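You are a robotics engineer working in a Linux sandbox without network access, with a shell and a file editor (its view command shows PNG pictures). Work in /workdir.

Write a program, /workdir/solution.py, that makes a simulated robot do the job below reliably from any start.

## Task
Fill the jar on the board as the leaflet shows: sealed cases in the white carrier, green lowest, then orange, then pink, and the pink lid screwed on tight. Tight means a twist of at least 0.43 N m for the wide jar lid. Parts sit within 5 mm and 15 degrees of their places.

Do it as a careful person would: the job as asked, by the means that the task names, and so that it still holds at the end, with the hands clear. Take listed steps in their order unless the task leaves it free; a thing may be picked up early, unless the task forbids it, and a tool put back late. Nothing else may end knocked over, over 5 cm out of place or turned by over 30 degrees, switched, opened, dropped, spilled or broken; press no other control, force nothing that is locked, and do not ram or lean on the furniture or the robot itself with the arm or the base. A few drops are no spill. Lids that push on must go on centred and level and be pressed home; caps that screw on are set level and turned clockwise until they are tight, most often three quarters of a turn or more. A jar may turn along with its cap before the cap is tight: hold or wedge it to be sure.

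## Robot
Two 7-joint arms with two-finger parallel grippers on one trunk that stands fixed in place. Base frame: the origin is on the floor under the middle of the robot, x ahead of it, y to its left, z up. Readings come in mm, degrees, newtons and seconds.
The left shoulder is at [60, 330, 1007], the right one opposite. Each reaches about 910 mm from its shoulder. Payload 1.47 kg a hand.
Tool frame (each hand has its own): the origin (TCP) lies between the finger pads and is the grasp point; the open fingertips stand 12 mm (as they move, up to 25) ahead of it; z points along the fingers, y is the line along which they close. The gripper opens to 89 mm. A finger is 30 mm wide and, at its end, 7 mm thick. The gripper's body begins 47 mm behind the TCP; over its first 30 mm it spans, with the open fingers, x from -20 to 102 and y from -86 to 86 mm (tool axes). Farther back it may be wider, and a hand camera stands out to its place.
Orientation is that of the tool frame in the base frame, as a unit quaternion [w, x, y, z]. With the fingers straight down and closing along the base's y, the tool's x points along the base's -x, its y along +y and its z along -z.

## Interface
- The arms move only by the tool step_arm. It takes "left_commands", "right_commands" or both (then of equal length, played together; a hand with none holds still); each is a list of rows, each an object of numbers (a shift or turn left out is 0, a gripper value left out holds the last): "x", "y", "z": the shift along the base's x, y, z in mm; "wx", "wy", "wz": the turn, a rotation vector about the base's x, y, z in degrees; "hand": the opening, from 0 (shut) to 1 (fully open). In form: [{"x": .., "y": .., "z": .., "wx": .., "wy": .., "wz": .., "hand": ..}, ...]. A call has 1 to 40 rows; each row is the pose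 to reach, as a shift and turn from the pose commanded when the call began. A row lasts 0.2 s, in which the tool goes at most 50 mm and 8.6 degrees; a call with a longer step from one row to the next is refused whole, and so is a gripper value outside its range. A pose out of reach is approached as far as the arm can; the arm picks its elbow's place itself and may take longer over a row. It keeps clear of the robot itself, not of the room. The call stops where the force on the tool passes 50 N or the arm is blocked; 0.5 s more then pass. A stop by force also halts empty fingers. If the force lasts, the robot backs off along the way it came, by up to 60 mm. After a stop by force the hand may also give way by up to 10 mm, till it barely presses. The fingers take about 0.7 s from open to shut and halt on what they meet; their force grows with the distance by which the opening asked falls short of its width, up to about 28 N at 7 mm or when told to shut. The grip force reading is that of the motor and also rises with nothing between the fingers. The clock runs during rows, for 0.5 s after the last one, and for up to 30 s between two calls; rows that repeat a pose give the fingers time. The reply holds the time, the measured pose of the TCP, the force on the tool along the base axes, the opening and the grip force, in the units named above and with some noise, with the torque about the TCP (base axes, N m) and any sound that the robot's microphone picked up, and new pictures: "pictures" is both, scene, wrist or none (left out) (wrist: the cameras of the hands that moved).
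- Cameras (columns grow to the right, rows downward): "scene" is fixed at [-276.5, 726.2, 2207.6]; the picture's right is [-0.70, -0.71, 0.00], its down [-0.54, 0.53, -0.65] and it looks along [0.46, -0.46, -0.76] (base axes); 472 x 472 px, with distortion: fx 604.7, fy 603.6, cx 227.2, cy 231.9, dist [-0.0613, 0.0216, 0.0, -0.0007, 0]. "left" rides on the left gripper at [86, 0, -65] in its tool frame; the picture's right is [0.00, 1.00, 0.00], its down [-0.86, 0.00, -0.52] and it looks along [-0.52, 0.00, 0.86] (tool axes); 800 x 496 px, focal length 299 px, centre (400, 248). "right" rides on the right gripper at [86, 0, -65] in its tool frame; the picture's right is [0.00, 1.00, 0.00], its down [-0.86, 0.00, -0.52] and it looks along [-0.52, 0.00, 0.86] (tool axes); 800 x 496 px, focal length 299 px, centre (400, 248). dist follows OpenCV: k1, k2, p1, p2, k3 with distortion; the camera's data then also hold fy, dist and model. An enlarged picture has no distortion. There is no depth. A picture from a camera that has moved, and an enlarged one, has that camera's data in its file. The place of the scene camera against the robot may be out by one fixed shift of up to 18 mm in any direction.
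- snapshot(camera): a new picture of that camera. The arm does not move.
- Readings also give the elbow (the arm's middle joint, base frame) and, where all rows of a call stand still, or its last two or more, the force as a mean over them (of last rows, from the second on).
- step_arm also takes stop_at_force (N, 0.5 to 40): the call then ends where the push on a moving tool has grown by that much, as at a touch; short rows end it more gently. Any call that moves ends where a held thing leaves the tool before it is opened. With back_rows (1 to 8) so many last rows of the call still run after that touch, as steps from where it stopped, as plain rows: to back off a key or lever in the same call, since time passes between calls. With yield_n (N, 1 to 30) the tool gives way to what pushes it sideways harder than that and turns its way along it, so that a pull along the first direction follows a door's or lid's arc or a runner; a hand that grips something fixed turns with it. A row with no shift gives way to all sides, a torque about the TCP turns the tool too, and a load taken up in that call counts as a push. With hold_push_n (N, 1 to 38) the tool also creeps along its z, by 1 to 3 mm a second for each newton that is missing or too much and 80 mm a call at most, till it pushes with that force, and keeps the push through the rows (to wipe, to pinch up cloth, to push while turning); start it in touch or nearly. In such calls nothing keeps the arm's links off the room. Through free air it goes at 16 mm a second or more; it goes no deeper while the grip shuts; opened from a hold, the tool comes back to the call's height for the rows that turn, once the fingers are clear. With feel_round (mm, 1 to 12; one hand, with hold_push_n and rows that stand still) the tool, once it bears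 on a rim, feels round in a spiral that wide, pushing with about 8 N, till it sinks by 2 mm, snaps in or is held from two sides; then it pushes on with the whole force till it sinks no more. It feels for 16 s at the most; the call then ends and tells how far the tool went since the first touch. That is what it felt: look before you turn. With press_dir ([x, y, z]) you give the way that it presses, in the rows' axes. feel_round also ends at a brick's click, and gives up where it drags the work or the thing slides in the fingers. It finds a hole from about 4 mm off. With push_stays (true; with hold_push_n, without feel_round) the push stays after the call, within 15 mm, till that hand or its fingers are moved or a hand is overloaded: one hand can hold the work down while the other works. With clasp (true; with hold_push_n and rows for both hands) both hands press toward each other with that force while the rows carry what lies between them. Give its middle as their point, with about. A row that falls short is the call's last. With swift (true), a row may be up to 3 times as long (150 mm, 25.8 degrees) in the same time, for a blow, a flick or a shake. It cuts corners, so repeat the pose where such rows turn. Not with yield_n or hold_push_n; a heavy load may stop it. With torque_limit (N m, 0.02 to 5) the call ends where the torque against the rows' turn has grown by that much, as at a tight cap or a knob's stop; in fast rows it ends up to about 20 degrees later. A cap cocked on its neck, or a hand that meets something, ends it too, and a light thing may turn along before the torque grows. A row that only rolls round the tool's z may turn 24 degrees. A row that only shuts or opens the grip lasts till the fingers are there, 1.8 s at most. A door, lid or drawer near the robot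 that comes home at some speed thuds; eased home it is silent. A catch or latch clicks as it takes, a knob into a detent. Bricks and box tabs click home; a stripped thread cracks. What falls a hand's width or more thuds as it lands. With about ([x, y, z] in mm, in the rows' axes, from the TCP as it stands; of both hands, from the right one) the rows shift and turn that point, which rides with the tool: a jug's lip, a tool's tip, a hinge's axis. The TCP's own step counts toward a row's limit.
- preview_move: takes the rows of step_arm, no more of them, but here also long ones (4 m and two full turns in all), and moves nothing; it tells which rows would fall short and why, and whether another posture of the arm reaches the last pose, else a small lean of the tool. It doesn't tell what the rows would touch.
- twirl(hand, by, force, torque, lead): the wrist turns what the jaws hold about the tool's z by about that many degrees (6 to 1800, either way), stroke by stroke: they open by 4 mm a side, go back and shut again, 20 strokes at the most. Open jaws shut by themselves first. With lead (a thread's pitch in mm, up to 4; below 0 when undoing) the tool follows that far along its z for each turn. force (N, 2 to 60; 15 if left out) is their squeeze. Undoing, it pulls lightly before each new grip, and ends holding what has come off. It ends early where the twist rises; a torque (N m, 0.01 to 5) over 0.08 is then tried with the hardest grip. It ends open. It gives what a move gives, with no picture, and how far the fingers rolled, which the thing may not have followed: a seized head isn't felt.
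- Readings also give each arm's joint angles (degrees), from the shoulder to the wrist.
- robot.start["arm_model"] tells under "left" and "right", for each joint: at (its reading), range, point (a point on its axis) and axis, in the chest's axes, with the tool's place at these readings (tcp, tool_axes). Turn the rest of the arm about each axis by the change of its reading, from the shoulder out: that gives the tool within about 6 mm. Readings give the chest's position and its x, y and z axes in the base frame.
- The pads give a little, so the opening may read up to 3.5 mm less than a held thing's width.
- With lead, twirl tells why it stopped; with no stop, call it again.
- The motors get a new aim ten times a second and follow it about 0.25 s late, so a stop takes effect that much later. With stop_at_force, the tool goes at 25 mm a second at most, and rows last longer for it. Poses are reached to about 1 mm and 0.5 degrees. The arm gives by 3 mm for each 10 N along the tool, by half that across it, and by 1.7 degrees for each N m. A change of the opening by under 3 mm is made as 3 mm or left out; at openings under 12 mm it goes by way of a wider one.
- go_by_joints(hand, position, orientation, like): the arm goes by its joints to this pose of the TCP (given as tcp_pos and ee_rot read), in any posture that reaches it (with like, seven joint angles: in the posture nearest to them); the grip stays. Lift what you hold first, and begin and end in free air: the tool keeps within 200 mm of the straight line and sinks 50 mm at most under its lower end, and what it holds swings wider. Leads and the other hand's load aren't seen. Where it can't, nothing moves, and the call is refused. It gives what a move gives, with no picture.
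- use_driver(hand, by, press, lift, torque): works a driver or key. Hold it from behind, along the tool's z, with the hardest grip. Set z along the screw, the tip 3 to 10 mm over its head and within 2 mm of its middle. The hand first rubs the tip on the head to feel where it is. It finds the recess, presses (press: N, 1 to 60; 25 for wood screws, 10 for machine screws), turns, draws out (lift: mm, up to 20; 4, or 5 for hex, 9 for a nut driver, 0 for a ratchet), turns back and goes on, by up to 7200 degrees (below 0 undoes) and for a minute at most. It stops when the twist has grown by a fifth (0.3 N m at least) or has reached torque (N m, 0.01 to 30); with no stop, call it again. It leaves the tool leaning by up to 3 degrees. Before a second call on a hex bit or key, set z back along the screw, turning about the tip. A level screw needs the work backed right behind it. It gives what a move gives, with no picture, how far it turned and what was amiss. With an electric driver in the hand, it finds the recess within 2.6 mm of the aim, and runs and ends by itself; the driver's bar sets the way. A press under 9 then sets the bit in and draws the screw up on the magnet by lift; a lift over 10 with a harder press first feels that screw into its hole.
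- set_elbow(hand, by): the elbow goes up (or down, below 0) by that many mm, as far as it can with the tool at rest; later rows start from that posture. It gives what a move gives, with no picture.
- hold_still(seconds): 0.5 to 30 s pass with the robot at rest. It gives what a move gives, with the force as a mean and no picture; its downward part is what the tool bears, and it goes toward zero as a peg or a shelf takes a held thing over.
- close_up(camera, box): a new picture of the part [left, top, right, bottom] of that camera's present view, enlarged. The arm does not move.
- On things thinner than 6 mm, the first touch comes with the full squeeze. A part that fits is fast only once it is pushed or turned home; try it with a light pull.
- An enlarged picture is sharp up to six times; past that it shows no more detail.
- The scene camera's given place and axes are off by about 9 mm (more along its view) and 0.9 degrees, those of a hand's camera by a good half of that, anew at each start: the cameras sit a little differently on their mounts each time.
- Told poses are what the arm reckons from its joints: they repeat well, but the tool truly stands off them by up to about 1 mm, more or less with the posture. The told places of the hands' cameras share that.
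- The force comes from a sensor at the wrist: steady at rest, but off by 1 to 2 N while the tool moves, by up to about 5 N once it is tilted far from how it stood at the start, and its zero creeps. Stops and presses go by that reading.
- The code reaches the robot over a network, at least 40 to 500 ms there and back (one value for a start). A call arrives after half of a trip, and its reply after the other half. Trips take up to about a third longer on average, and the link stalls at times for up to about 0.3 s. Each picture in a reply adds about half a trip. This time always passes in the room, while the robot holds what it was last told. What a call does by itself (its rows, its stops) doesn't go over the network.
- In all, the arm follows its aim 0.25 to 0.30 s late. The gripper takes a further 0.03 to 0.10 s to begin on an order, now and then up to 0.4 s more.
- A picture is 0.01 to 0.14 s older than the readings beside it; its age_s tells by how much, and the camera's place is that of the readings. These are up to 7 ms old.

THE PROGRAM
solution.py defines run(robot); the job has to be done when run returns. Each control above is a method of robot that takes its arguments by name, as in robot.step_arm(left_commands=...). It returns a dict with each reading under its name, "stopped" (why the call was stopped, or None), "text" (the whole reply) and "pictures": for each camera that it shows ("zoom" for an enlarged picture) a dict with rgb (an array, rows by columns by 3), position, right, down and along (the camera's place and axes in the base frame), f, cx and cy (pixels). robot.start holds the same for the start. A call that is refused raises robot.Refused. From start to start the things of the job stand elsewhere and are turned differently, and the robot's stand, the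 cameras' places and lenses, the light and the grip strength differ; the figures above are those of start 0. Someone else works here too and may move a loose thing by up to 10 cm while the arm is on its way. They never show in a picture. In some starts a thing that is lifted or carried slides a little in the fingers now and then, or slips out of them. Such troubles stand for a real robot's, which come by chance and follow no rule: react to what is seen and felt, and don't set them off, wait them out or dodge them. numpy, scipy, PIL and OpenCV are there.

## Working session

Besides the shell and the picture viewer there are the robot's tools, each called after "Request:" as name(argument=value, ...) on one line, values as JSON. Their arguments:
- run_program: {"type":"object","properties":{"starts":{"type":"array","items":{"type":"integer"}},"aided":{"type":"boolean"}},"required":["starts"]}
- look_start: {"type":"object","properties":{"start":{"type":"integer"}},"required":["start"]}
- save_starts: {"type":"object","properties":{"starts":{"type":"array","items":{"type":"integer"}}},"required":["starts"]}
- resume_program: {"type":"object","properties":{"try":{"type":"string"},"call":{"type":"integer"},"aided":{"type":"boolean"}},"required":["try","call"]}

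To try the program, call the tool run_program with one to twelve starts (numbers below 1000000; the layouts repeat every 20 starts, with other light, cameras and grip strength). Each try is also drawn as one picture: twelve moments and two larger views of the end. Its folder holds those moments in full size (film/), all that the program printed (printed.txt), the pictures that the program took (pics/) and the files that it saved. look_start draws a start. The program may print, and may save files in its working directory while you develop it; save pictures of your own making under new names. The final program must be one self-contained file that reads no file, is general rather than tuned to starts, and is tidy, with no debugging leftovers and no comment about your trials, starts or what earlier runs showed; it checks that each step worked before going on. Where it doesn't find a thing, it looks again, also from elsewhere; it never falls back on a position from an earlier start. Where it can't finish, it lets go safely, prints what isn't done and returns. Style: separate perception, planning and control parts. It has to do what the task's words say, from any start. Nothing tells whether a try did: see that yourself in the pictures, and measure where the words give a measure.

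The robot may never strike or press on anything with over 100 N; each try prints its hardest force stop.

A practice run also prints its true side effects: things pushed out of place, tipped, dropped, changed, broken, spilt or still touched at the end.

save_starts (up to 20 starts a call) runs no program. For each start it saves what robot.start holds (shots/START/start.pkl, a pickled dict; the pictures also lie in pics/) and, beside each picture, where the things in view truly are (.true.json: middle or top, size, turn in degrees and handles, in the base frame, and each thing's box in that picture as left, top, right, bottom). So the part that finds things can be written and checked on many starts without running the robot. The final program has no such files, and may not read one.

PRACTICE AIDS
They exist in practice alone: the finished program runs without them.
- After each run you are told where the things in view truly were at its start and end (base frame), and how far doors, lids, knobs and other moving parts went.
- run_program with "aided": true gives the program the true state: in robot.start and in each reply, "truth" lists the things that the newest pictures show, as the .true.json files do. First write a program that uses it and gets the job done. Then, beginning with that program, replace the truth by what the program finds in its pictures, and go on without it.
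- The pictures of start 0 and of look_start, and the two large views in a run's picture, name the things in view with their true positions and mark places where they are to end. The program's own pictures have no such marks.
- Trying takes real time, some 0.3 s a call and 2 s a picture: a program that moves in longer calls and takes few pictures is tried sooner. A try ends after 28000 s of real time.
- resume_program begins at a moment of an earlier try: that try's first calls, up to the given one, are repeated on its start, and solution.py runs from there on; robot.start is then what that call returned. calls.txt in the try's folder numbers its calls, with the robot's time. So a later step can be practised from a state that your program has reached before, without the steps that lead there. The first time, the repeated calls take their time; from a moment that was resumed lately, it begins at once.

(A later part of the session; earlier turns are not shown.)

Request:
run_program(starts=[729,730,731,732,733,734,735,736,737,738,739,740])

```text
start 729: the program ran to its end; ended at 484 s after 295 calls; force stops 0; side effects: none; picture: runs/047_start729/film.png
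truly, at the start (base frame, mm): case carrier middle [305.0, -40.0, 805.0], turned -60.0 degrees; sealed case middle [366.0, 157.0, 770.0], turned 3.0 degrees; sealed case middle [459.0, 130.0, 770.0], turned -163.0 degrees; sealed case middle [312.0, -183.0, 770.0], turned -91.0 degrees; sealed case middle [524.0, 69.0, 766.0], turned 118.0 degrees; sealed case middle [386.0, 68.0, 770.0], turned 165.0 degrees; sealed case middle [232.0, -268.0, 766.0], turned -18.0 degrees; sealed case middle [490.0, 194.0, 770.0], turned -10.0 degrees; sealed case middle [324.0, -311.0, 770.0], turned 17.0 degrees; sealed case middle [230.0, 209.0, 766.0], turned 46.0 degrees; wide jar lid middle [435.0, -225.0, 782.0], turned -90.0 degrees; jar leaflet middle [620.0, -375.0, 883.0], turned -90.0 degrees; jar lid middle [605.0, -98.0, 859.0], turned -160.0 degrees; wide jar middle [437.0, -40.0, 810.0], turned -90.0 degrees; knobbed jar middle [605.0, -98.0, 800.0], turned -160.0 degrees; jar board middle [377.0, -40.0, 759.0], turned -90.0 degrees
truly, at the end (base frame, mm): case carrier middle [438.0, -42.0, 809.0], turned 61.0 degrees; sealed case middle [411.0, -44.0, 778.0], turned -92.0 degrees; sealed case middle [411.0, -44.0, 796.0], turned -88.0 degrees; wide jar lid middle [437.0, -41.0, 867.0], turned 9.0 degrees
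truly, parts that move: case lid turns from 0 (shut) to 170 (open) degrees: -0 at the start, -0 to -0 on the way, -0 at the end; case lid turns from 0 (shut) to 170 (open) degrees: -0 at the start, -0 to -0 on the way, -0 at the end; case lid turns from 0 (shut) to 170 (open) degrees: -0 at the start, -0 to -0 on the way, -0 at the end; case lid turns from 0 (shut) to 170 (open) degrees: -0 at the start, -0 to -0 on the way, -0 at the end
Trouble: the green case is no longer where it was seen.
Done: the jar is filled and its lid is tight.

start 730: the program ran to its end; ended at 524 s after 285 calls; force stops 0; side effects: none; picture: runs/047_start730/film.png
truly, at the start (base frame, mm): case carrier middle [344.0, -36.0, 805.0], turned -21.0 degrees; sealed case middle [419.0, 217.0, 770.0], turned -68.0 degrees; sealed case middle [403.0, 150.0, 770.0], turned -146.0 degrees; sealed case middle [310.0, -210.0, 770.0], turned -168.0 degrees; sealed case middle [299.0, 163.0, 770.0], turned 118.0 degrees; sealed case middle [549.0, 197.0, 770.0], turned 90.0 degrees; sealed case middle [319.0, -282.0, 765.0], turned -90.0 degrees; sealed case middle [500.0, 263.0, 770.0], turned -142.0 degrees; sealed case middle [284.0, -147.0, 767.0], turned -44.0 degrees; sealed case middle [556.0, 120.0, 770.0], turned -17.0 degrees; wide jar lid middle [459.0, -233.0, 782.0], turned -170.0 degrees; wide jar middle [487.0, 10.0, 810.0], turned -90.0 degrees; jar board middle [427.0, 10.0, 759.0], turned -90.0 degrees; jar leaflet middle [670.0, -325.0, 883.0], turned -90.0 degrees; jar lid middle [655.0, -48.0, 859.0], turned -160.0 degrees; knobbed jar middle [655.0, -48.0, 800.0], turned -160.0 degrees
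truly, at the end (base frame, mm): case carrier middle [486.0, 8.0, 809.0], turned -179.0 degrees; sealed case middle [501.0, 32.0, 778.0], turned 152.0 degrees; sealed case middle [501.0, -14.0, 778.0], turned 28.0 degrees; sealed case middle [499.0, 32.0, 796.0], turned 149.0 degrees; sealed case middle [498.0, -15.0, 796.0], turned 31.0 degrees; sealed case middle [500.0, 31.0, 813.0], turned 151.0 degrees; sealed case middle [458.0, 9.0, 813.0], turned -89.0 degrees; wide jar lid middle [487.0, 9.0, 867.0], turned -72.0 degrees
truly, parts that move: case lid turns from 0 (shut) to 170 (open) degrees: -0 at the start, -0 to -0 on the way, -0 at the end; case lid turns from 0 (shut) to 170 (open) degrees: -0 at the start, -0 to -0 on the way, -0 at the end; case lid turns from 0 (shut) to 170 (open) degrees: -0 at the start, -0 to -0 on the way, -0 at the end
Trouble: the carrier is no longer where it was seen.
Done: the jar is filled and its lid is tight.

start 731: the program ran to its end; ended at 626 s after 348 calls; force stops 0; side effects: none; picture: runs/047_start731/film.png
truly, at the start (base frame, mm): case carrier middle [556.0, -18.0, 805.0], turned 176.0 degrees; sealed case middle [704.0, 228.0, 770.0], turned 156.0 degrees; sealed case middle [609.0, 230.0, 770.0], turned -113.0 degrees; sealed case middle [512.0, -241.0, 770.0], turned -80.0 degrees; sealed case middle [591.0, 80.0, 770.0], turned 96.0 degrees; sealed case middle [648.0, 102.0, 770.0], turned -104.0 degrees; sealed case middle [493.0, -159.0, 770.0], turned -164.0 degrees; sealed case middle [482.0, 111.0, 766.0], turned 90.0 degrees; sealed case middle [737.0, 66.0, 770.0], turned -82.0 degrees; sealed case middle [713.0, 145.0, 770.0], turned -165.0 degrees; wide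 jar lid middle [676.0, -208.0, 782.0], turned -63.0 degrees; jar board middle [627.0, -40.0, 759.0], turned -90.0 degrees; wide jar middle [687.0, -40.0, 810.0], turned -90.0 degrees
truly, at the end (base frame, mm): case carrier middle [687.0, -39.0, 809.0], turned 179.0 degrees; sealed case middle [702.0, -16.0, 778.0], turned 148.0 degrees; sealed case middle [659.0, -38.0, 778.0], turned -91.0 degrees; sealed case middle [700.0, -64.0, 778.0], turned 27.0 degrees; sealed case middle [700.0, -63.0, 796.0], turned 29.0 degrees; sealed case middle [660.0, -39.0, 796.0], turned -92.0 degrees; sealed case middle [702.0, -16.0, 796.0], turned 152.0 degrees; sealed case middle [700.0, -63.0, 813.0], turned 30.0 degrees; sealed case middle [702.0, -15.0, 813.0], turned 149.0 degrees; sealed case middle [659.0, -39.0, 813.0], turned -91.0 degrees; wide jar lid middle [687.0, -40.0, 867.0], turned 61.0 degrees
truly, parts that move: case lid turns from 0 (shut) to 170 (open) degrees: -0 at the start, -0 to -0 on the way, -0 at the end; case lid turns from 0 (shut) to 170 (open) degrees: -0 at the start, -0 to -0 on the way, -0 at the end; case lid turns from 0 (shut) to 170 (open) degrees: -0 at the start, -0 to -0 on the way, -0 at the end; case lid turns from 0 (shut) to 170 (open) degrees: -0 at the start, -0 to -0 on the way, -0 at the end
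Done: the jar is filled and its lid is tight.

start 732: the program ran to its end; ended at 525 s after 295 calls; force stops 0; side effects: none; picture: runs/047_start732/film.png
truly, at the start (base frame, mm): case carrier middle [355.0, 10.0, 805.0], turned -60.0 degrees; sealed case middle [544.0, 156.0, 770.0], turned -139.0 degrees; sealed case middle [354.0, 121.0, 770.0], turned -118.0 degrees; sealed case middle [449.0, -278.0, 767.0], turned -106.0 degrees; sealed case middle [458.0, 181.0, 770.0], turned -156.0 degrees; sealed case middle [427.0, 270.0, 770.0], turned 140.0 degrees; sealed case middle [282.0, -129.0, 766.0], turned 147.0 degrees; sealed case middle [314.0, 255.0, 770.0], turned 53.0 degrees; sealed case middle [419.0, 123.0, 770.0], turned 79.0 degrees; sealed case middle [558.0, 220.0, 770.0], turned -25.0 degrees; wide jar lid middle [485.0, -175.0, 782.0], turned -90.0 degrees; wide jar middle [487.0, 10.0, 810.0], turned -90.0 degrees; jar lid middle [655.0, -48.0, 859.0], turned -160.0 degrees; jar board middle [427.0, 10.0, 759.0], turned -90.0 degrees; jar leaflet middle [670.0, -325.0, 883.0], turned -90.0 degrees; case lid middle [603.0, 342.0, 769.0], turned to -0.0 degrees (shut 0.0, open 170.0)
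truly, at the end (base frame, mm): case carrier middle [486.0, 8.0, 809.0], turned -180.0 degrees; sealed case middle [498.0, 31.0, 778.0], turned 156.0 degrees; sealed case middle [458.0, 7.0, 778.0], turned -83.0 degrees; sealed case middle [501.0, -18.0, 778.0], turned 32.0 degrees; sealed case middle [457.0, 7.0, 796.0], turned -94.0 degrees; sealed case middle [499.0, 30.0, 796.0], turned 151.0 degrees; sealed case middle [501.0, -14.0, 796.0], turned 31.0 degrees; sealed case middle [459.0, 6.0, 813.0], turned -89.0 degrees; sealed case middle [501.0, 29.0, 813.0], turned 153.0 degrees; sealed case middle [501.0, -17.0, 813.0], turned 30.0 degrees; wide jar lid middle [486.0, 10.0, 867.0], turned 6.0 degrees
truly, parts that move: case lid turns from 0 (shut) to 170 (open) degrees: -0 at the start, -0 to -0 on the way, -0 at the end; case lid turns from 0 (shut) to 170 (open) degrees: -0 at the start, -0 to -0 on the way, -0 at the end; case lid turns from 0 (shut) to 170 (open) degrees: -0 at the start, -0 to -0 on the way, -0 at the end; case lid turns from 0 (shut) to 170 (open) degrees: -0 at the start, -0 to -0 on the way, -0 at the end
Trouble: the lid is no longer where it was seen.
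Done: the jar is filled and its lid is tight.

start 733: the program ran to its end; ended at 485 s after 249 calls; force stops 0; side effects: none; picture: runs/047_start733/film.png
truly, at the start (base frame, mm): case carrier middle [405.0, -40.0, 805.0], turned -60.0 degrees; sealed case middle [474.0, 94.0, 770.0], turned -28.0 degrees; sealed case middle [507.0, 239.0, 770.0], turned 164.0 degrees; sealed case middle [419.0, -294.0, 770.0], turned 132.0 degrees; sealed case middle [331.0, 121.0, 766.0], turned 55.0 degrees; sealed case middle [558.0, 169.0, 770.0], turned -53.0 degrees; sealed case middle [428.0, -150.0, 770.0], turned 32.0 degrees; sealed case middle [487.0, 161.0, 770.0], turned -52.0 degrees; sealed case middle [365.0, -158.0, 770.0], turned 155.0 degrees; sealed case middle [351.0, 251.0, 765.0], turned 180.0 degrees; wide jar lid middle [531.0, -263.0, 782.0], turned -2.0 degrees; wide jar middle [537.0, -40.0, 810.0], turned -90.0 degrees; jar board middle [477.0, -40.0, 759.0], turned -90.0 degrees; jar lid middle [705.0, -98.0, 859.0], turned -160.0 degrees; jar leaflet middle [720.0, -375.0, 883.0], turned -90.0 degrees; knobbed jar middle [705.0, -98.0, 800.0], turned -160.0 degrees
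truly, at the end (base frame, mm): case carrier middle [536.0, -38.0, 809.0], turned -59.0 degrees; sealed case middle [507.0, -39.0, 778.0], turned -77.0 degrees; sealed case middle [548.0, -14.0, 778.0], turned 156.0 degrees; sealed case middle [548.0, -13.0, 796.0], turned 148.0 degrees; sealed case middle [550.0, -12.0, 813.0], turned 150.0 degrees; wide jar lid middle [537.0, -40.0, 867.0], turned 127.0 degrees
truly, parts that move: case lid turns from 0 (shut) to 170 (open) degrees: -0 at the start, -0 to -0 on the way, -0 at the end; case lid turns from 0 (shut) to 170 (open) degrees: -0 at the start, -0 to -0 on the way, -0 at the end; case lid turns from 0 (shut) to 170 (open) degrees: -0 at the start, -0 to -0 on the way, -0 at the end; case lid turns from 0 (shut) to 170 (open) degrees: -0 at the start, -0 to -0 on the way, -0 at the end
Trouble: the carrier is no longer where it was seen.
Done: the jar is filled and its lid is tight.

start 734: the program ran to its end; ended at 1127 s after 422 calls; force stops 0; side effects: none; picture: runs/047_start734/film.png
truly, at the start (base frame, mm): case carrier middle [305.0, 60.0, 805.0], turned -60.0 degrees; sealed case middle [359.0, 245.0, 770.0], turned -53.0 degrees; sealed case middle [233.0, 313.0, 767.0], turned -37.0 degrees; sealed case middle [244.0, -159.0, 770.0], turned -103.0 degrees; sealed case middle [267.0, 239.0, 770.0], turned -120.0 degrees; sealed case middle [462.0, 194.0, 770.0], turned 177.0 degrees; sealed case middle [349.0, -233.0, 765.0], turned 63.0 degrees; sealed case middle [331.0, 332.0, 770.0], turned 22.0 degrees; sealed case middle [302.0, -50.0, 770.0], turned -98.0 degrees; sealed case middle [524.0, 260.0, 766.0], turned -24.0 degrees; wide jar lid middle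 [435.0, -125.0, 782.0], turned -90.0 degrees; jar lid middle [605.0, 2.0, 859.0], turned -160.0 degrees; jar leaflet middle [620.0, -275.0, 883.0], turned -90.0 degrees; wide jar middle [437.0, 60.0, 810.0], turned -90.0 degrees; knobbed jar middle [605.0, 2.0, 800.0], turned -160.0 degrees; jar board middle [377.0, 60.0, 759.0], turned -90.0 degrees
truly, at the end (base frame, mm): case carrier middle [437.0, 60.0, 809.0], turned -60.0 degrees; sealed case middle [411.0, 64.0, 778.0], turned -92.0 degrees; sealed case middle [451.0, 83.0, 778.0], turned 149.0 degrees; sealed case middle [452.0, 36.0, 778.0], turned 32.0 degrees; sealed case middle [452.0, 35.0, 796.0], turned 31.0 degrees; sealed case middle [411.0, 58.0, 796.0], turned -92.0 degrees; sealed case middle [538.0, -24.0, 759.0], turned 78.0 degrees; sealed case middle [331.0, 332.0, 770.0], turned 22.0 degrees; sealed case middle [302.0, -50.0, 770.0], turned -98.0 degrees; sealed case middle [524.0, 260.0, 766.0], turned -24.0 degrees; wide jar lid middle [435.0, -125.0, 782.0], turned -90.0 degrees
truly, parts that move: case lid turns from 0 (shut) to 170 (open) degrees: -0 at the start, -0 to -0 on the way, -0 at the end; case lid turns from 0 (shut) to 170 (open) degrees: -0 at the start, -0 to -0 on the way, -0 at the end; case lid turns from 0 (shut) to 170 (open) degrees: -0 at the start, -0 to -0 on the way, -0 at the end; case lid turns from 0 (shut) to 170 (open) degrees: -0 at the start, -0 to -0 on the way, -0 at the end
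Trouble: the carrier is no longer where it was seen.
Trouble: the orange case slipped out of the fingers.
Trouble: no way was found to take the orange case.
Trouble: no way was found to take the orange case.
Trouble: no way was found to take the orange case.
Trouble: no way was found to take the orange case.
Trouble: no way was found to take the orange case.
Trouble: no way was found to take the orange case.
Trouble: no way was found to take the orange case.
Trouble: no way was found to take the orange case.
Trouble: no way was found to take the orange case.
Trouble: no way was found to take the orange case.
Trouble: no way was found to take the orange case.
Not done: 1 orange case(s) not packed; 3 pink case(s) not packed; the lid is not screwed on tight.

start 735: the program ran to its end; ended at 544 s after 304 calls; force stops 0; side effects: none; picture: runs/047_start735/film.png
truly, at the start (base frame, mm): case carrier middle [505.0, 10.0, 805.0], turned -60.0 degrees; sealed case middle [657.0, 286.0, 770.0], turned -116.0 degrees; sealed case middle [461.0, 187.0, 770.0], turned -95.0 degrees; sealed case middle [530.0, -122.0, 770.0], turned -144.0 degrees; sealed case middle [708.0, 220.0, 770.0], turned 144.0 degrees; sealed case middle [594.0, -105.0, 770.0], turned 132.0 degrees; sealed case middle [431.0, -230.0, 766.0], turned -113.0 degrees; sealed case middle [724.0, 135.0, 765.0], turned 13.0 degrees; sealed case middle [691.0, -129.0, 770.0], turned -98.0 degrees; sealed case middle [572.0, 190.0, 770.0], turned -175.0 degrees; wide jar lid middle [625.0, -261.0, 782.0], turned -118.0 degrees; jar board middle [577.0, 10.0, 759.0], turned -90.0 degrees; wide jar middle [637.0, 10.0, 810.0], turned -90.0 degrees; jar leaflet middle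 [820.0, -325.0, 883.0], turned -90.0 degrees; jar lid middle [805.0, -48.0, 859.0], turned -160.0 degrees
truly, at the end (base frame, mm): case carrier middle [637.0, 9.0, 809.0], turned -59.0 degrees; sealed case middle [653.0, 29.0, 778.0], turned 153.0 degrees; sealed case middle [649.0, -15.0, 778.0], turned 36.0 degrees; sealed case middle [611.0, 14.0, 778.0], turned -93.0 degrees; sealed case middle [612.0, 9.0, 796.0], turned -90.0 degrees; sealed case middle [652.0, 32.0, 796.0], turned 150.0 degrees; sealed case middle [652.0, -16.0, 796.0], turned 31.0 degrees; sealed case middle [650.0, 34.0, 813.0], turned 152.0 degrees; sealed case middle [653.0, -15.0, 813.0], turned 30.0 degrees; sealed case middle [612.0, 11.0, 813.0], turned -89.0 degrees; wide jar lid middle [637.0, 9.0, 867.0], turned -20.0 degrees
truly, parts that move: case lid turns from 0 (shut) to 170 (open) degrees: -0 at the start, -0 to -0 on the way, -0 at the end; case lid turns from 0 (shut) to 170 (open) degrees: -0 at the start, -0 to -0 on the way, -0 at the end; case lid turns from 0 (shut) to 170 (open) degrees: -0 at the start, -0 to -0 on the way, -0 at the end; case lid turns from 0 (shut) to 170 (open) degrees: -0 at the start, -0 to -0 on the way, -0 at the end
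Done: the jar is filled and its lid is tight.

start 736: the program ran to its end; ended at 498 s after 235 calls; force stops 0; side effects: none; picture: runs/047_start736/film.png
truly, at the start (base frame, mm): case carrier middle [279.0, -37.0, 805.0], turned 20.0 degrees; sealed case middle [480.0, 253.0, 765.0], turned -1.0 degrees; sealed case middle [231.0, 87.0, 766.0], turned 132.0 degrees; sealed case middle [381.0, -166.0, 770.0], turned -74.0 degrees; sealed case middle [482.0, 147.0, 770.0], turned 170.0 degrees; sealed case middle [461.0, 60.0, 770.0], turned -170.0 degrees; sealed case middle [307.0, -300.0, 770.0], turned -152.0 degrees; sealed case middle [376.0, 90.0, 770.0], turned -167.0 degrees; sealed case middle [387.0, 188.0, 770.0], turned 44.0 degrees; sealed case middle [296.0, 212.0, 770.0], turned 153.0 degrees; wide jar lid middle [433.0, -289.0, 782.0], turned -164.0 degrees; jar lid middle [605.0, -98.0, 859.0], turned -160.0 degrees; wide jar middle [437.0, -40.0, 810.0], turned -90.0 degrees; jar leaflet middle [620.0, -375.0, 883.0], turned -90.0 degrees; knobbed jar middle [605.0, -98.0, 800.0], turned -160.0 degrees; jar board middle [377.0, -40.0, 759.0], turned -90.0 degrees
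truly, at the end (base frame, mm): case carrier middle [439.0, -39.0, 809.0], turned 61.0 degrees; sealed case middle [452.0, -15.0, 778.0], turned 149.0 degrees; sealed case middle [411.0, -41.0, 778.0], turned -82.0 degrees; sealed case middle [453.0, -63.0, 778.0], turned 33.0 degrees; sealed case middle [410.0, -39.0, 796.0], turned -87.0 degrees; sealed case middle [454.0, -64.0, 796.0], turned 35.0 degrees; sealed case middle [453.0, -15.0, 796.0], turned 151.0 degrees; sealed case middle [410.0, -39.0, 813.0], turned -87.0 degrees; wide jar lid middle [437.0, -41.0, 867.0], turned -65.0 degrees
truly, parts that move: case lid turns from 0 (shut) to 170 (open) degrees: -0 at the start, -0 to -0 on the way, -0 at the end; case lid turns from 0 (shut) to 170 (open) degrees: -0 at the start, -0 to -0 on the way, -0 at the end; case lid turns from 0 (shut) to 170 (open) degrees: -0 at the start, -0 to -0 on the way, -0 at the end; case lid turns from 0 (shut) to 170 (open) degrees: -0 at the start, -0 to -0 on the way, -0 at the end
Done: the jar is filled and its lid is tight.

start 737: the program ran to its end; ended at 718 s after 462 calls; force stops 0; side effects: none; picture: runs/047_start737/film.png
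truly, at the start (base frame, mm): case carrier middle [355.0, 60.0, 805.0], turned -60.0 degrees; sealed case middle [523.0, 310.0, 770.0], turned -72.0 degrees; sealed case middle [373.0, 220.0, 770.0], turned 78.0 degrees; sealed case middle [491.0, -76.0, 770.0], turned 90.0 degrees; sealed case middle [560.0, 248.0, 770.0], turned -96.0 degrees; sealed case middle [438.0, 202.0, 770.0], turned 30.0 degrees; sealed case middle [280.0, -120.0, 765.0], turned -167.0 degrees; sealed case middle [379.0, 279.0, 770.0], turned -62.0 degrees; sealed case middle [314.0, -62.0, 770.0], turned 75.0 degrees; sealed case middle [453.0, 298.0, 770.0], turned 128.0 degrees; wide jar lid middle [475.0, -233.0, 780.0], turned 135.0 degrees; wide jar middle [487.0, 60.0, 810.0], turned -90.0 degrees; jar board middle [427.0, 60.0, 759.0], turned -90.0 degrees; case lid middle [603.0, 392.0, 769.0], turned to -0.0 degrees (shut 0.0, open 170.0); jar lid middle [655.0, 2.0, 859.0], turned -160.0 degrees; spare case middle [603.0, 392.0, 759.0], turned -96.0 degrees
truly, at the end (base frame, mm): case carrier middle [490.0, 61.0, 809.0], turned 179.0 degrees; sealed case middle [465.0, 61.0, 778.0], turned -93.0 degrees; sealed case middle [504.0, 84.0, 778.0], turned 149.0 degrees; sealed case middle [503.0, 37.0, 778.0], turned 26.0 degrees; sealed case middle [560.0, 248.0, 770.0], turned -96.0 degrees; sealed case middle [349.0, 58.0, 770.0], turned 90.0 degrees; sealed case middle [279.0, -120.0, 765.0], turned -167.0 degrees; sealed case middle [379.0, 279.0, 770.0], turned -62.0 degrees; sealed case middle [314.0, -62.0, 770.0], turned 75.0 degrees; sealed case middle [453.0, 298.0, 770.0], turned 128.0 degrees; wide jar lid middle [475.0, -233.0, 780.0], turned 135.0 degrees
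truly, parts that move: case lid turns from 0 (shut) to 170 (open) degrees: -0 at the start, -0 to -0 on the way, -0 at the end; case lid turns from 0 (shut) to 170 (open) degrees: -0 at the start, -0 to -0 on the way, -0 at the end; case lid turns from 0 (shut) to 170 (open) degrees: -0 at the start, -0 to -0 on the way, -0 at the end
Trouble: the carrier did not go down into the jar.
Trouble: the carrier is no longer where it was seen.
Trouble: the carrier is not seen where it was.
Trouble: the carrier is not seen where it was.
Trouble: the orange case has shifted in the fingers.
Trouble: the orange case has shifted in the fingers.
Trouble: the orange case has shifted in the fingers.
Trouble: the orange case has shifted in the fingers.
Trouble: the orange case has shifted in the fingers.
Trouble: the orange case has shifted in the fingers.
Trouble: the orange case has shifted in the fingers.
Trouble: the orange case has shifted in the fingers.
Trouble: the orange case did not go down its bay.
Trouble: the carrier is not seen where it was.
Trouble: the orange case has shifted in the fingers.
Not done: 3 orange case(s) not packed; 3 pink case(s) not packed; the lid is not screwed on tight.

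start 738: the program ran to its end; ended at 520 s after 381 calls; force stops 15, the hardest at 76 N; side effects: wide jar lid is still touched; picture: runs/047_start738/film.png
truly, at the start (base frame, mm): case carrier middle [355.0, 60.0, 805.0], turned -60.0 degrees; sealed case middle [485.0, 319.0, 770.0], turned 122.0 degrees; sealed case middle [575.0, 236.0, 765.0], turned 19.0 degrees; sealed case middle [282.0, -72.0, 766.0], turned 25.0 degrees; sealed case middle [455.0, 185.0, 770.0], turned 126.0 degrees; sealed case middle [296.0, 275.0, 770.0], turned 15.0 degrees; sealed case middle [303.0, -213.0, 770.0], turned 133.0 degrees; sealed case middle [331.0, 350.0, 766.0], turned 33.0 degrees; sealed case middle [391.0, 240.0, 770.0], turned 59.0 degrees; sealed case middle [420.0, 336.0, 770.0], turned 162.0 degrees; wide jar lid middle [456.0, -163.0, 782.0], turned 162.0 degrees; wide jar middle [487.0, 60.0, 810.0], turned -90.0 degrees; jar board middle [427.0, 60.0, 759.0], turned -90.0 degrees; jar lid middle [655.0, 2.0, 859.0], turned -160.0 degrees; knobbed jar middle [655.0, 2.0, 800.0], turned -160.0 degrees; jar leaflet middle [670.0, -275.0, 883.0], turned -90.0 degrees
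truly, at the end (base frame, mm): case carrier middle [359.0, 139.0, 810.0], turned 33.0 degrees; sealed case middle [361.0, 111.0, 778.0], turned 3.0 degrees; sealed case middle [381.0, 154.0, 778.0], turned 120.0 degrees; sealed case middle [335.0, 152.0, 778.0], turned -117.0 degrees; sealed case middle [359.0, 111.0, 796.0], turned 4.0 degrees; sealed case middle [383.0, 152.0, 796.0], turned 129.0 degrees; sealed case middle [360.0, 110.0, 814.0], turned 4.0 degrees; sealed case middle [383.0, 155.0, 814.0], turned 125.0 degrees; wide jar lid middle [359.0, 139.0, 871.0], turned -79.0 degrees; wide jar middle [359.0, 139.0, 810.0], turned 2.0 degrees; jar board middle [427.0, 60.0, 759.0], turned -90.0 degrees; jar lid middle [655.0, 2.0, 859.0], turned -160.0 degrees; knobbed jar middle [655.0, 2.0, 800.0], turned -160.0 degrees; case lid middle [655.0, 385.0, 769.0], turned to -0.0 degrees (shut 0.0, open 170.0); spare case middle [655.0, 385.0, 759.0], turned -87.0 degrees; earplug middle [736.0, 39.0, 758.0], turned -81.0 degrees
truly, parts that move: case lid turns from 0 (shut) to 170 (open) degrees: -0 at the start, -0 to -0 on the way, -0 at the end; case lid turns from 0 (shut) to 170 (open) degrees: -0 at the start, -0 to -0 on the way, -0 at the end; case lid turns from 0 (shut) to 170 (open) degrees: -0 at the start, -0 to -0 on the way, -0 at the end; case lid turns from 0 (shut) to 170 (open) degrees: -0 at the start, -0 to -0 on the way, -0 at the end
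Trouble: the carrier is not seen where it was.
Trouble: the lid did not go onto the jar's neck.
Trouble: the left arm was stopped short of its goal.
Trouble: the left arm was stopped short of its goal.
Trouble: the left arm was stopped short of its goal.
Trouble: the left arm was stopped short of its goal.
Trouble: the left arm was stopped short of its goal.
Trouble: the left arm was stopped short of its goal.
Trouble: the left arm was stopped short of its goal.
Trouble: the left arm was stopped short of its goal.
Trouble: the left arm was stopped short of its goal.
Trouble: the left arm was stopped short of its goal.
Trouble: the left arm was stopped short of its goal.
Trouble: the left arm was stopped short of its goal.
Trouble: the left arm was stopped short of its goal.
Trouble: the left arm was stopped short of its goal.
Trouble: the left arm was stopped short of its goal.
Not done: the lid is not screwed on tight.

start 739: the program ran to its end; ended at 444 s after 267 calls; force stops 0; side effects: none; picture: runs/047_start739/film.png
truly, at the start (base frame, mm): case carrier middle [305.0, -90.0, 805.0], turned -60.0 degrees; sealed case middle [461.0, 21.0, 770.0], turned 119.0 degrees; sealed case middle [315.0, 82.0, 770.0], turned 84.0 degrees; sealed case middle [309.0, -211.0, 770.0], turned -82.0 degrees; sealed case middle [308.0, 156.0, 770.0], turned 136.0 degrees; sealed case middle [393.0, 27.0, 770.0], turned -45.0 degrees; sealed case middle [478.0, -228.0, 770.0], turned 12.0 degrees; sealed case middle [387.0, 162.0, 770.0], turned 123.0 degrees; sealed case middle [231.0, -202.0, 765.0], turned 90.0 degrees; sealed case middle [230.0, 123.0, 765.0], turned -3.0 degrees; wide jar lid middle [427.0, -357.0, 782.0], turned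 -10.0 degrees; wide jar middle [437.0, -90.0, 810.0], turned -90.0 degrees; jar lid middle [605.0, -148.0, 859.0], turned -160.0 degrees; jar board middle [377.0, -90.0, 759.0], turned -90.0 degrees; jar leaflet middle [620.0, -425.0, 883.0], turned -90.0 degrees; case lid middle [553.0, 242.0, 769.0], turned to -0.0 degrees (shut 0.0, open 170.0)
truly, at the end (base frame, mm): case carrier middle [437.0, -89.0, 809.0], turned -61.0 degrees; sealed case middle [451.0, -67.0, 778.0], turned 149.0 degrees; sealed case middle [410.0, -88.0, 778.0], turned -89.0 degrees; sealed case middle [410.0, -90.0, 796.0], turned -100.0 degrees; sealed case middle [409.0, -87.0, 813.0], turned -91.0 degrees; sealed case middle [449.0, -113.0, 813.0], turned 28.0 degrees; wide jar lid middle [437.0, -90.0, 867.0], turned 58.0 degrees
truly, parts that move: case lid turns from 0 (shut) to 170 (open) degrees: -0 at the start, -0 to -0 on the way, -0 at the end; case lid turns from 0 (shut) to 170 (open) degrees: -0 at the start, -0 to -0 on the way, -0 at the end; case lid turns from 0 (shut) to 170 (open) degrees: -0 at the start, -0 to -0 on the way, -0 at the end; case lid turns from 0 (shut) to 170 (open) degrees: -0 at the start, -0 to -0 on the way, -0 at the end
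Done: the jar is filled and its lid is tight.

start 740: the program ran to its end; ended at 555 s after 274 calls; force stops 0; side effects: none; picture: runs/047_start740/film.png
truly, at the start (base frame, mm): case carrier middle [484.0, -2.0, 805.0], turned -87.0 degrees; sealed case middle [603.0, 265.0, 770.0], turned -7.0 degrees; sealed case middle [663.0, 281.0, 770.0], turned 120.0 degrees; sealed case middle [518.0, -104.0, 770.0], turned 33.0 degrees; sealed case middle [705.0, 121.0, 770.0], turned -103.0 degrees; sealed case middle [637.0, 127.0, 770.0], turned -7.0 degrees; sealed case middle [449.0, -244.0, 770.0], turned 116.0 degrees; sealed case middle [575.0, 147.0, 770.0], turned -35.0 degrees; sealed case middle [443.0, -156.0, 770.0], turned -166.0 degrees; sealed case middle [460.0, 271.0, 770.0], turned 12.0 degrees; wide jar lid middle [627.0, -230.0, 782.0], turned 69.0 degrees; jar board middle [577.0, 10.0, 759.0], turned -90.0 degrees; wide jar middle [637.0, 10.0, 810.0], turned -90.0 degrees; case lid middle [753.0, 342.0, 769.0], turned to -0.0 degrees (shut 0.0, open 170.0); spare case middle [753.0, 342.0, 759.0], turned -96.0 degrees
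truly, at the end (base frame, mm): case carrier middle [636.0, 11.0, 809.0], turned -180.0 degrees; sealed case middle [650.0, -11.0, 813.0], turned 35.0 degrees; wide jar lid middle [636.0, 10.0, 867.0], turned -163.0 degrees
truly, parts that move: case lid turns from 0 (shut) to 170 (open) degrees: -0 at the start, -0 to -0 on the way, -0 at the end; case lid turns from 0 (shut) to 170 (open) degrees: -0 at the start, -0 to -0 on the way, -0 at the end; case lid turns from 0 (shut) to 170 (open) degrees: -0 at the start, -0 to -0 on the way, -0 at the end; case lid turns from 0 (shut) to 170 (open) degrees: -0 at the start, -0 to -0 on the way, -0 at the end
Done: the jar is filled and its lid is tight.
```

View /workdir/runs/047_start738/film.png

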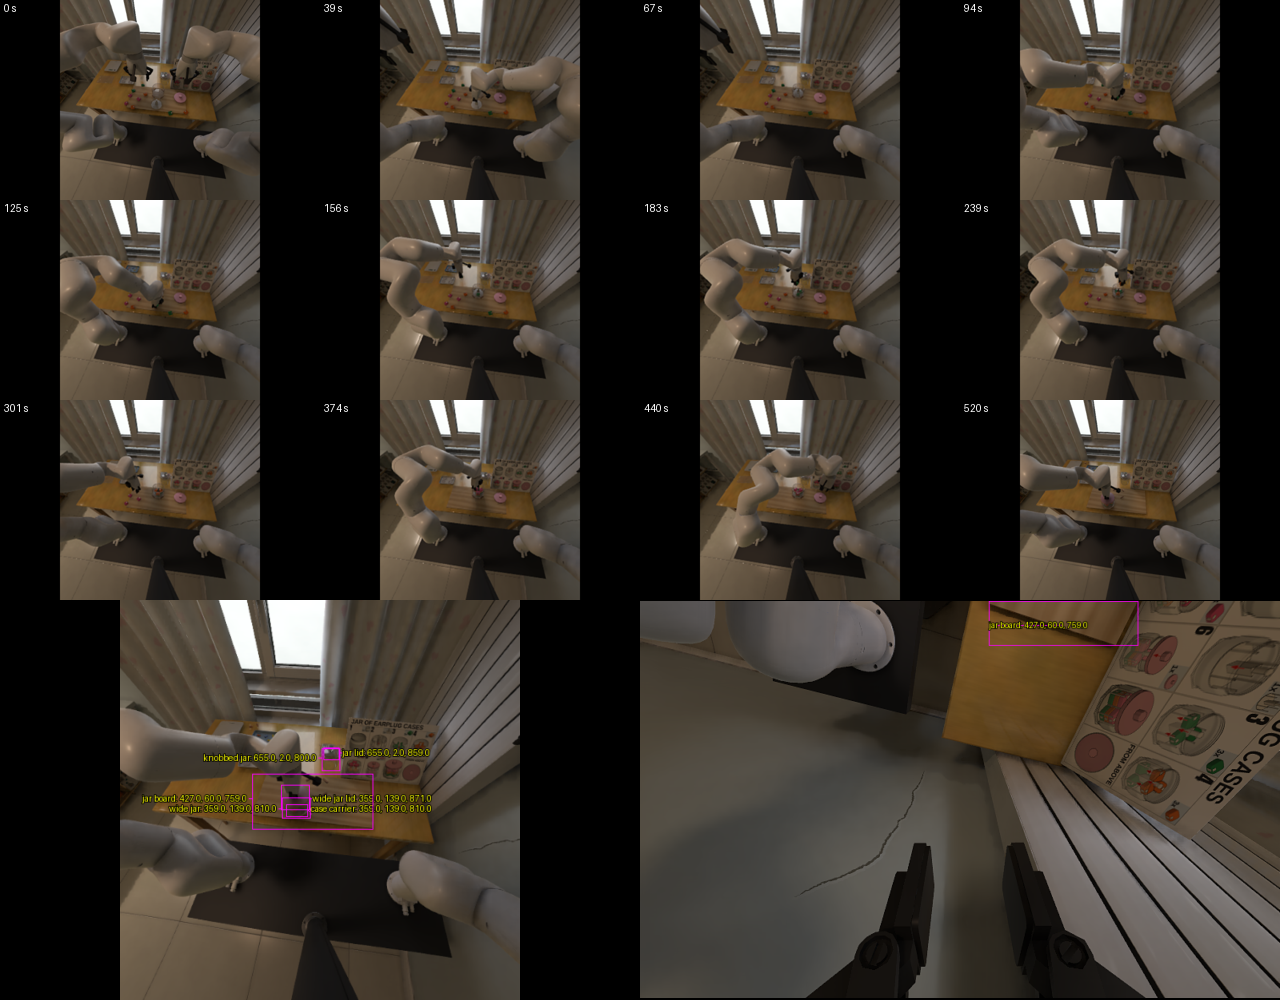

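View /workdir/runs/047_start737/film.png

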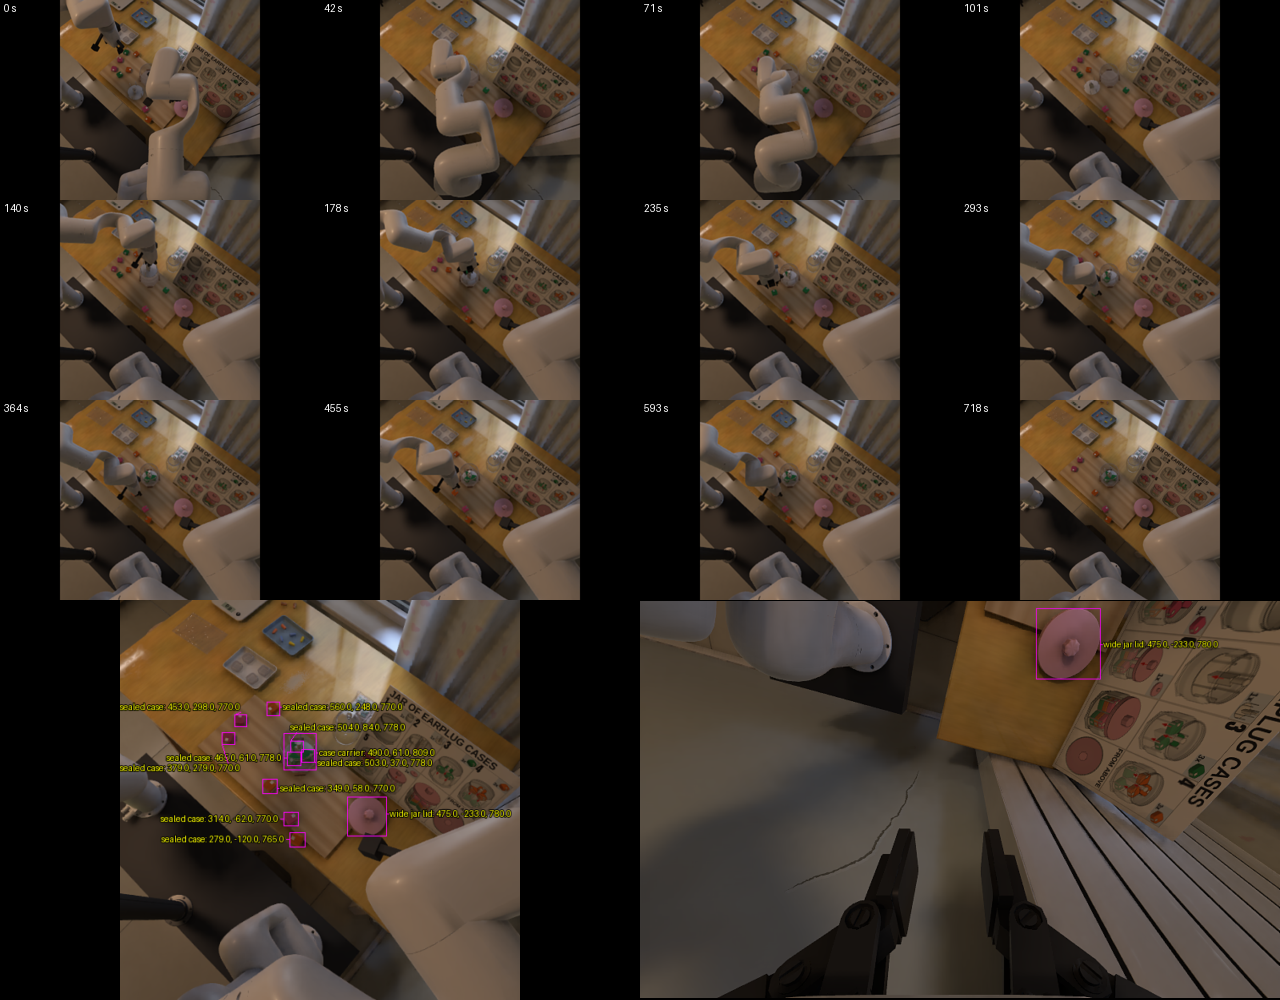

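```bash
cd /workdir; cat dev/fin.py; for s in 737 738; do ls runs/047_start$s runs/047_start$s/pics | tr '\n' ' ' | cut -c1-2500; echo; done; sed -n 268,345p runs/047_start738/calls.txt | tr '\n' ';'; echo; sed -n 1,75p runs/047_start737/calls.txt | tr '\n' ';'
```

```text
exec(open('/workdir/dev/lib.py').read())
def fpic(f):
    p=json.load(open(f[:-4]+'.json')); p['rgb']=np.array(Image.open(f).convert('RGB')); return p
def fviews(d):
    fs=sorted(glob.glob(d+'/pics/*.png')); M={}
    for h in SIDES: M[h]=measure_mount([fpic(f) for f in fs if f.endswith(h+'.png') and not f.endswith('000_'+h+'.png')][:2]).pose
    return fs,M
def fview(f,mount,opening,chroma_=BOARD_CHROMA):
    p=fpic(f); T=told(p)*NOMINAL_MOUNT.inverse(); v=View(p,T*mount,[(s,T) for s in finger_solids(opening)],chroma_); v.tool=T; return v
runs/047_start737: calls.txt film film.png pics printed.txt solution.py  runs/047_start737/pics: 000_left.json 000_left.png 000_right.json 000_right.png 000_scene.json 000_scene.png 003_left.json 003_left.png 004_right.json 004_right.png 008_left.json 008_left.png 009_zoom.json 009_zoom.png 013_right.json 013_right.png 014_zoom.json 014_zoom.png 018_right.json 018_right.png 022_zoom.json 022_zoom.png 025_zoom.json 025_zoom.png 032_zoom.json 032_zoom.png 043_zoom.json 043_zoom.png 051_zoom.json 051_zoom.png 053_right.json 053_right.png 057_zoom.json 057_zoom.png 062_zoom.json 062_zoom.png 066_left.json 066_left.png 070_left.json 070_left.png 074_zoom.json 074_zoom.png 081_zoom.json 081_zoom.png 090_zoom.json 090_zoom.png 094_left.json 094_left.png 095_zoom.json 095_zoom.png 098_zoom.json 098_zoom.png 105_zoom.json 105_zoom.png 111_zoom.json 111_zoom.png 115_left.json 115_left.png 116_zoom.json 116_zoom.png 119_zoom.json 119_zoom.png 126_zoom.json 126_zoom.png 131_zoom.json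 131_zoom.png 139_zoom.json 139_zoom.png 142_left.json 142_left.png 144_zoom.json 144_zoom.png 147_zoom.json 147_zoom.png 154_zoom.json 154_zoom.png 159_zoom.json 159_zoom.png 162_left.json 162_left.png 164_zoom.json 164_zoom.png 167_zoom.json 167_zoom.png 176_zoom.json 176_zoom.png 182_left.json 182_left.png 183_zoom.json 183_zoom.png 186_zoom.json 186_zoom.png 193_zoom.json 193_zoom.png 199_zoom.json 199_zoom.png 202_left.json 202_left.png 203_zoom.json 203_zoom.png 207_zoom.json 207_zoom.png 214_zoom.json 214_zoom.png 218_zoom.json 218_zoom.png 226_zoom.json 226_zoom.png 229_left.json 229_left.png 230_zoom.json 230_zoom.png 233_zoom.json 233_zoom.png 240_zoom.json 240_zoom.png 244_zoom.json 244_zoom.png 252_zoom.json 252_zoom.png 255_left.json 255_left.png 256_zoom.json 256_zoom.png 259_zoom.json 259_zoom.png 265_zoom.json 265_zoom.png 270_zoom.json 270_zoom.png 277_zoom.json 277_zoom.png 280_left.json 280_left.png 281_zoom.json 281_zoom.png 285_zoom.json 285_zoom.png 291_zoom.json 291_zoom.png 295_zoom.json 295_zoom.png 302_zoom.json 302_zoom.png 306_left.json 306_left.png 307_zoom.json 307_zoom.png 310_zoom.json 310_zoom.png 316_zoom.json 316_zoom.png 320_zoom.json 320_zoom.png 328_zoom.json 328_zoom.png 331_left.json 331_left.png 332_zoom.json 332_zoom.png 335_zoom.json 335_zoom.png 341_zoom.json 341_zoom.png 346_zoom.json 346_zoom.png 353_zoom.json 353_zoom.png 356_left.json 356_left.png 357_zoom.json 357_zoom.png 360_zoom.json 360_zoom.png 367_zoom.json 367_zoom.png 371_zoom.json 3

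runs/047_start738: calls.txt film film.png pics printed.txt solution.py  runs/047_start738/pics: 000_left.json 000_left.png 000_right.json 000_right.png 000_scene.json 000_scene.png 003_left.json 003_left.png 004_right.json 004_right.png 008_left.json 008_left.png 009_zoom.json 009_zoom.png 013_right.json 013_right.png 014_zoom.json 014_zoom.png 018_right.json 018_right.png 022_zoom.json 022_zoom.png 029_zoom.json 029_zoom.png 037_zoom.json 037_zoom.png 043_left.json 043_left.png 044_zoom.json 044_zoom.png 048_zoom.json 048_zoom.png 051_zoom.json 051_zoom.png 058_zoom.json 058_zoom.png 063_zoom.json 063_zoom.png 072_zoom.json 072_zoom.png 076_left.json 076_left.png 077_zoom.json 077_zoom.png 080_zoom.json 080_zoom.png 088_zoom.json 088_zoom.png 094_zoom.json 094_zoom.png 097_left.json 097_left.png 098_zoom.json 098_zoom.png 102_zoom.json 102_zoom.png 105_zoom.json 105_zoom.png 112_zoom.json 112_zoom.png 118_zoom.json 118_zoom.png 121_left.json 121_left.png 122_zoom.json 122_zoom.png 126_zoom.json 126_zoom.png 129_zoom.json 129_zoom.png 136_zoom.json 136_zoom.png 141_zoom.json 141_zoom.png 145_left.json 145_left.png 146_zoom.json 146_zoom.png 149_zoom.json 149_zoom.png 156_zoom.json 156_zoom.png 161_zoom.json 161_zoom.png 165_left.json 165_left.png 166_zoom.json 166_zoom.png 169_zoom.json 169_zoom.png 172_zoom.json 172_zoom.png 179_zoom.json 179_zoom.png 184_zoom.json 184_zoom.png 188_left.json 188_left.png 189_zoom.json 189_zoom.png 192_zoom.json 192_zoom.png 200_zoom.json 200_zoom.png 207_left.json 207_left.png 208_zoom.json 208_zoom.png 211_zoom.json 211_zoom.png 218_zoom.json 218_zoom.png 223_zoom.json 223_zoom.png 227_left.json 227_left.png 228_zoom.json 228_zoom.png 231_zoom.json 231_zoom.png 234_zoom.json 234_zoom.png 240_zoom.json 240_zoom.png 246_zoom.json 246_zoom.png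 249_left.json 249_left.png 250_zoom.json 250_zoom.png 254_zoom.json 254_zoom.png 257_zoom.json 257_zoom.png 263_zoom.json 263_zoom.png 268_zoom.json 268_zoom.png 272_left.json 272_left.png 273_zoom.json 273_zoom.png 276_zoom.json 276_zoom.png 279_zoom.json 279_zoom.png 285_zoom.json 285_zoom.png 291_zoom.json 291_zoom.png 294_zoom.json 294_zoom.png 295_zoom.json 295_zoom.png 309_zoom.json 309_zoom.png 311_zoom.json 311_zoom.png 325_zoom.json 325_zoom.png 329_left.json 329_left.png 332_zoom.json 332_zoom.png 335_zoom.json 335_zoom.png 341_zoom.json 341_zoom.png 

268 396.4 s step_arm;269 397.4 s step_arm;270 398.4 s step_arm;271 398.5 s preview_move;272 399.9 s step_arm;273 401.0 s go_by_joints;274 401.1 s close_up;275 412.3 s go_by_joints;276 412.4 s close_up;277 412.6 s preview_move;278 413.8 s step_arm;279 415.4 s hold_still;280 416.2 s step_arm;281 417.6 s step_arm;282 418.9 s step_arm;283 420.3 s step_arm;284 421.4 s step_arm;285 422.6 s step_arm;286 422.6 s preview_move;287 424.1 s step_arm;288 431.1 s go_by_joints;289 431.1 s close_up;290 437.9 s go_by_joints;291 439.7 s step_arm;292 439.8 s snapshot;293 440.2 s preview_move;294 441.6 s step_arm;295 441.7 s close_up;296 441.9 s preview_move;297 442.7 s step_arm;298 442.8 s close_up;299 443.7 s step_arm;300 445.1 s step_arm;301 446.3 s step_arm;302 448.0 s step_arm;303 449.8 s go_by_joints;304 449.9 s close_up;305 451.1 s step_arm;306 452.6 s step_arm;307 452.7 s preview_move;308 453.7 s step_arm;309 455.8 s go_by_joints;310 455.9 s preview_move;311 457.2 s step_arm;312 457.3 s preview_move;313 459.1 s step_arm;314 460.6 s go_by_joints;315 460.7 s preview_move;316 462.2 s step_arm;317 462.3 s preview_move;318 463.3 s step_arm;319 464.8 s go_by_joints;320 464.9 s preview_move;321 466.0 s step_arm;322 466.1 s preview_move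;323 467.1 s step_arm;324 468.8 s go_by_joints;325 468.8 s preview_move;326 469.9 s step_arm;327 470.0 s preview_move;328 471.2 s step_arm;329 472.8 s go_by_joints;330 472.9 s preview_move;331 474.2 s step_arm;332 474.3 s preview_move;333 475.3 s step_arm;334 476.9 s go_by_joints;335 477.1 s preview_move;336 478.5 s step_arm;337 478.6 s preview_move;338 479.6 s step_arm;339 481.1 s go_by_joints;340 481.2 s preview_move;341 482.3 s step_arm;342 482.5 s preview_move;343 483.5 s step_arm;344 485.1 s go_by_joints;345 485.1 s preview_move;
1 1.4 s go_by_joints;2 2.8 s go_by_joints;3 2.9 s snapshot;4 4.1 s snapshot;5 7.8 s go_by_joints;6 9.2 s go_by_joints;7 9.3 s snapshot;8 10.6 s close_up;9 13.2 s go_by_joints;10 15.0 s go_by_joints;11 15.2 s snapshot;12 16.3 s close_up;13 36.5 s go_by_joints;14 38.2 s step_arm;15 38.3 s snapshot;16 41.8 s preview_move;17 43.3 s step_arm;18 43.4 s close_up;19 43.7 s preview_move;20 44.6 s step_arm;21 44.7 s close_up;22 45.8 s step_arm;23 47.3 s step_arm;24 48.6 s step_arm;25 50.3 s step_arm;26 52.0 s go_by_joints;27 52.1 s close_up;28 53.9 s step_arm;29 58.9 s step_arm;30 59.0 s preview_move;31 60.7 s step_arm;32 65.1 s go_by_joints;33 65.2 s preview_move;34 66.7 s step_arm;35 66.8 s close_up;36 69.4 s step_arm;37 70.6 s step_arm;38 71.7 s step_arm;39 73.4 s step_arm;40 78.0 s go_by_joints;41 78.1 s close_up;42 82.1 s go_by_joints;43 82.3 s snapshot;44 86.3 s preview_move;45 87.8 s step_arm;46 87.9 s close_up;47 88.2 s preview_move;48 89.5 s step_arm;49 91.8 s go_by_joints;50 92.0 s close_up;51 101.4 s go_by_joints;52 104.0 s go_by_joints;53 104.1 s snapshot;54 118.8 s go_by_joints;55 120.1 s step_arm;56 120.2 s snapshot;57 125.2 s preview_move;58 127.5 s step_arm;59 127.6 s close_up;60 128.6 s step_arm;61 130.1 s step_arm;62 131.4 s step_arm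;63 133.3 s step_arm;64 140.3 s go_by_joints;65 140.4 s close_up;66 142.4 s step_arm;67 147.5 s step_arm;68 148.6 s step_arm;69 148.7 s preview_move;70 150.2 s step_arm;71 151.5 s go_by_joints;72 151.6 s close_up;73 158.6 s go_by_joints;74 159.7 s step_arm;75 159.8 s snapshot;
```

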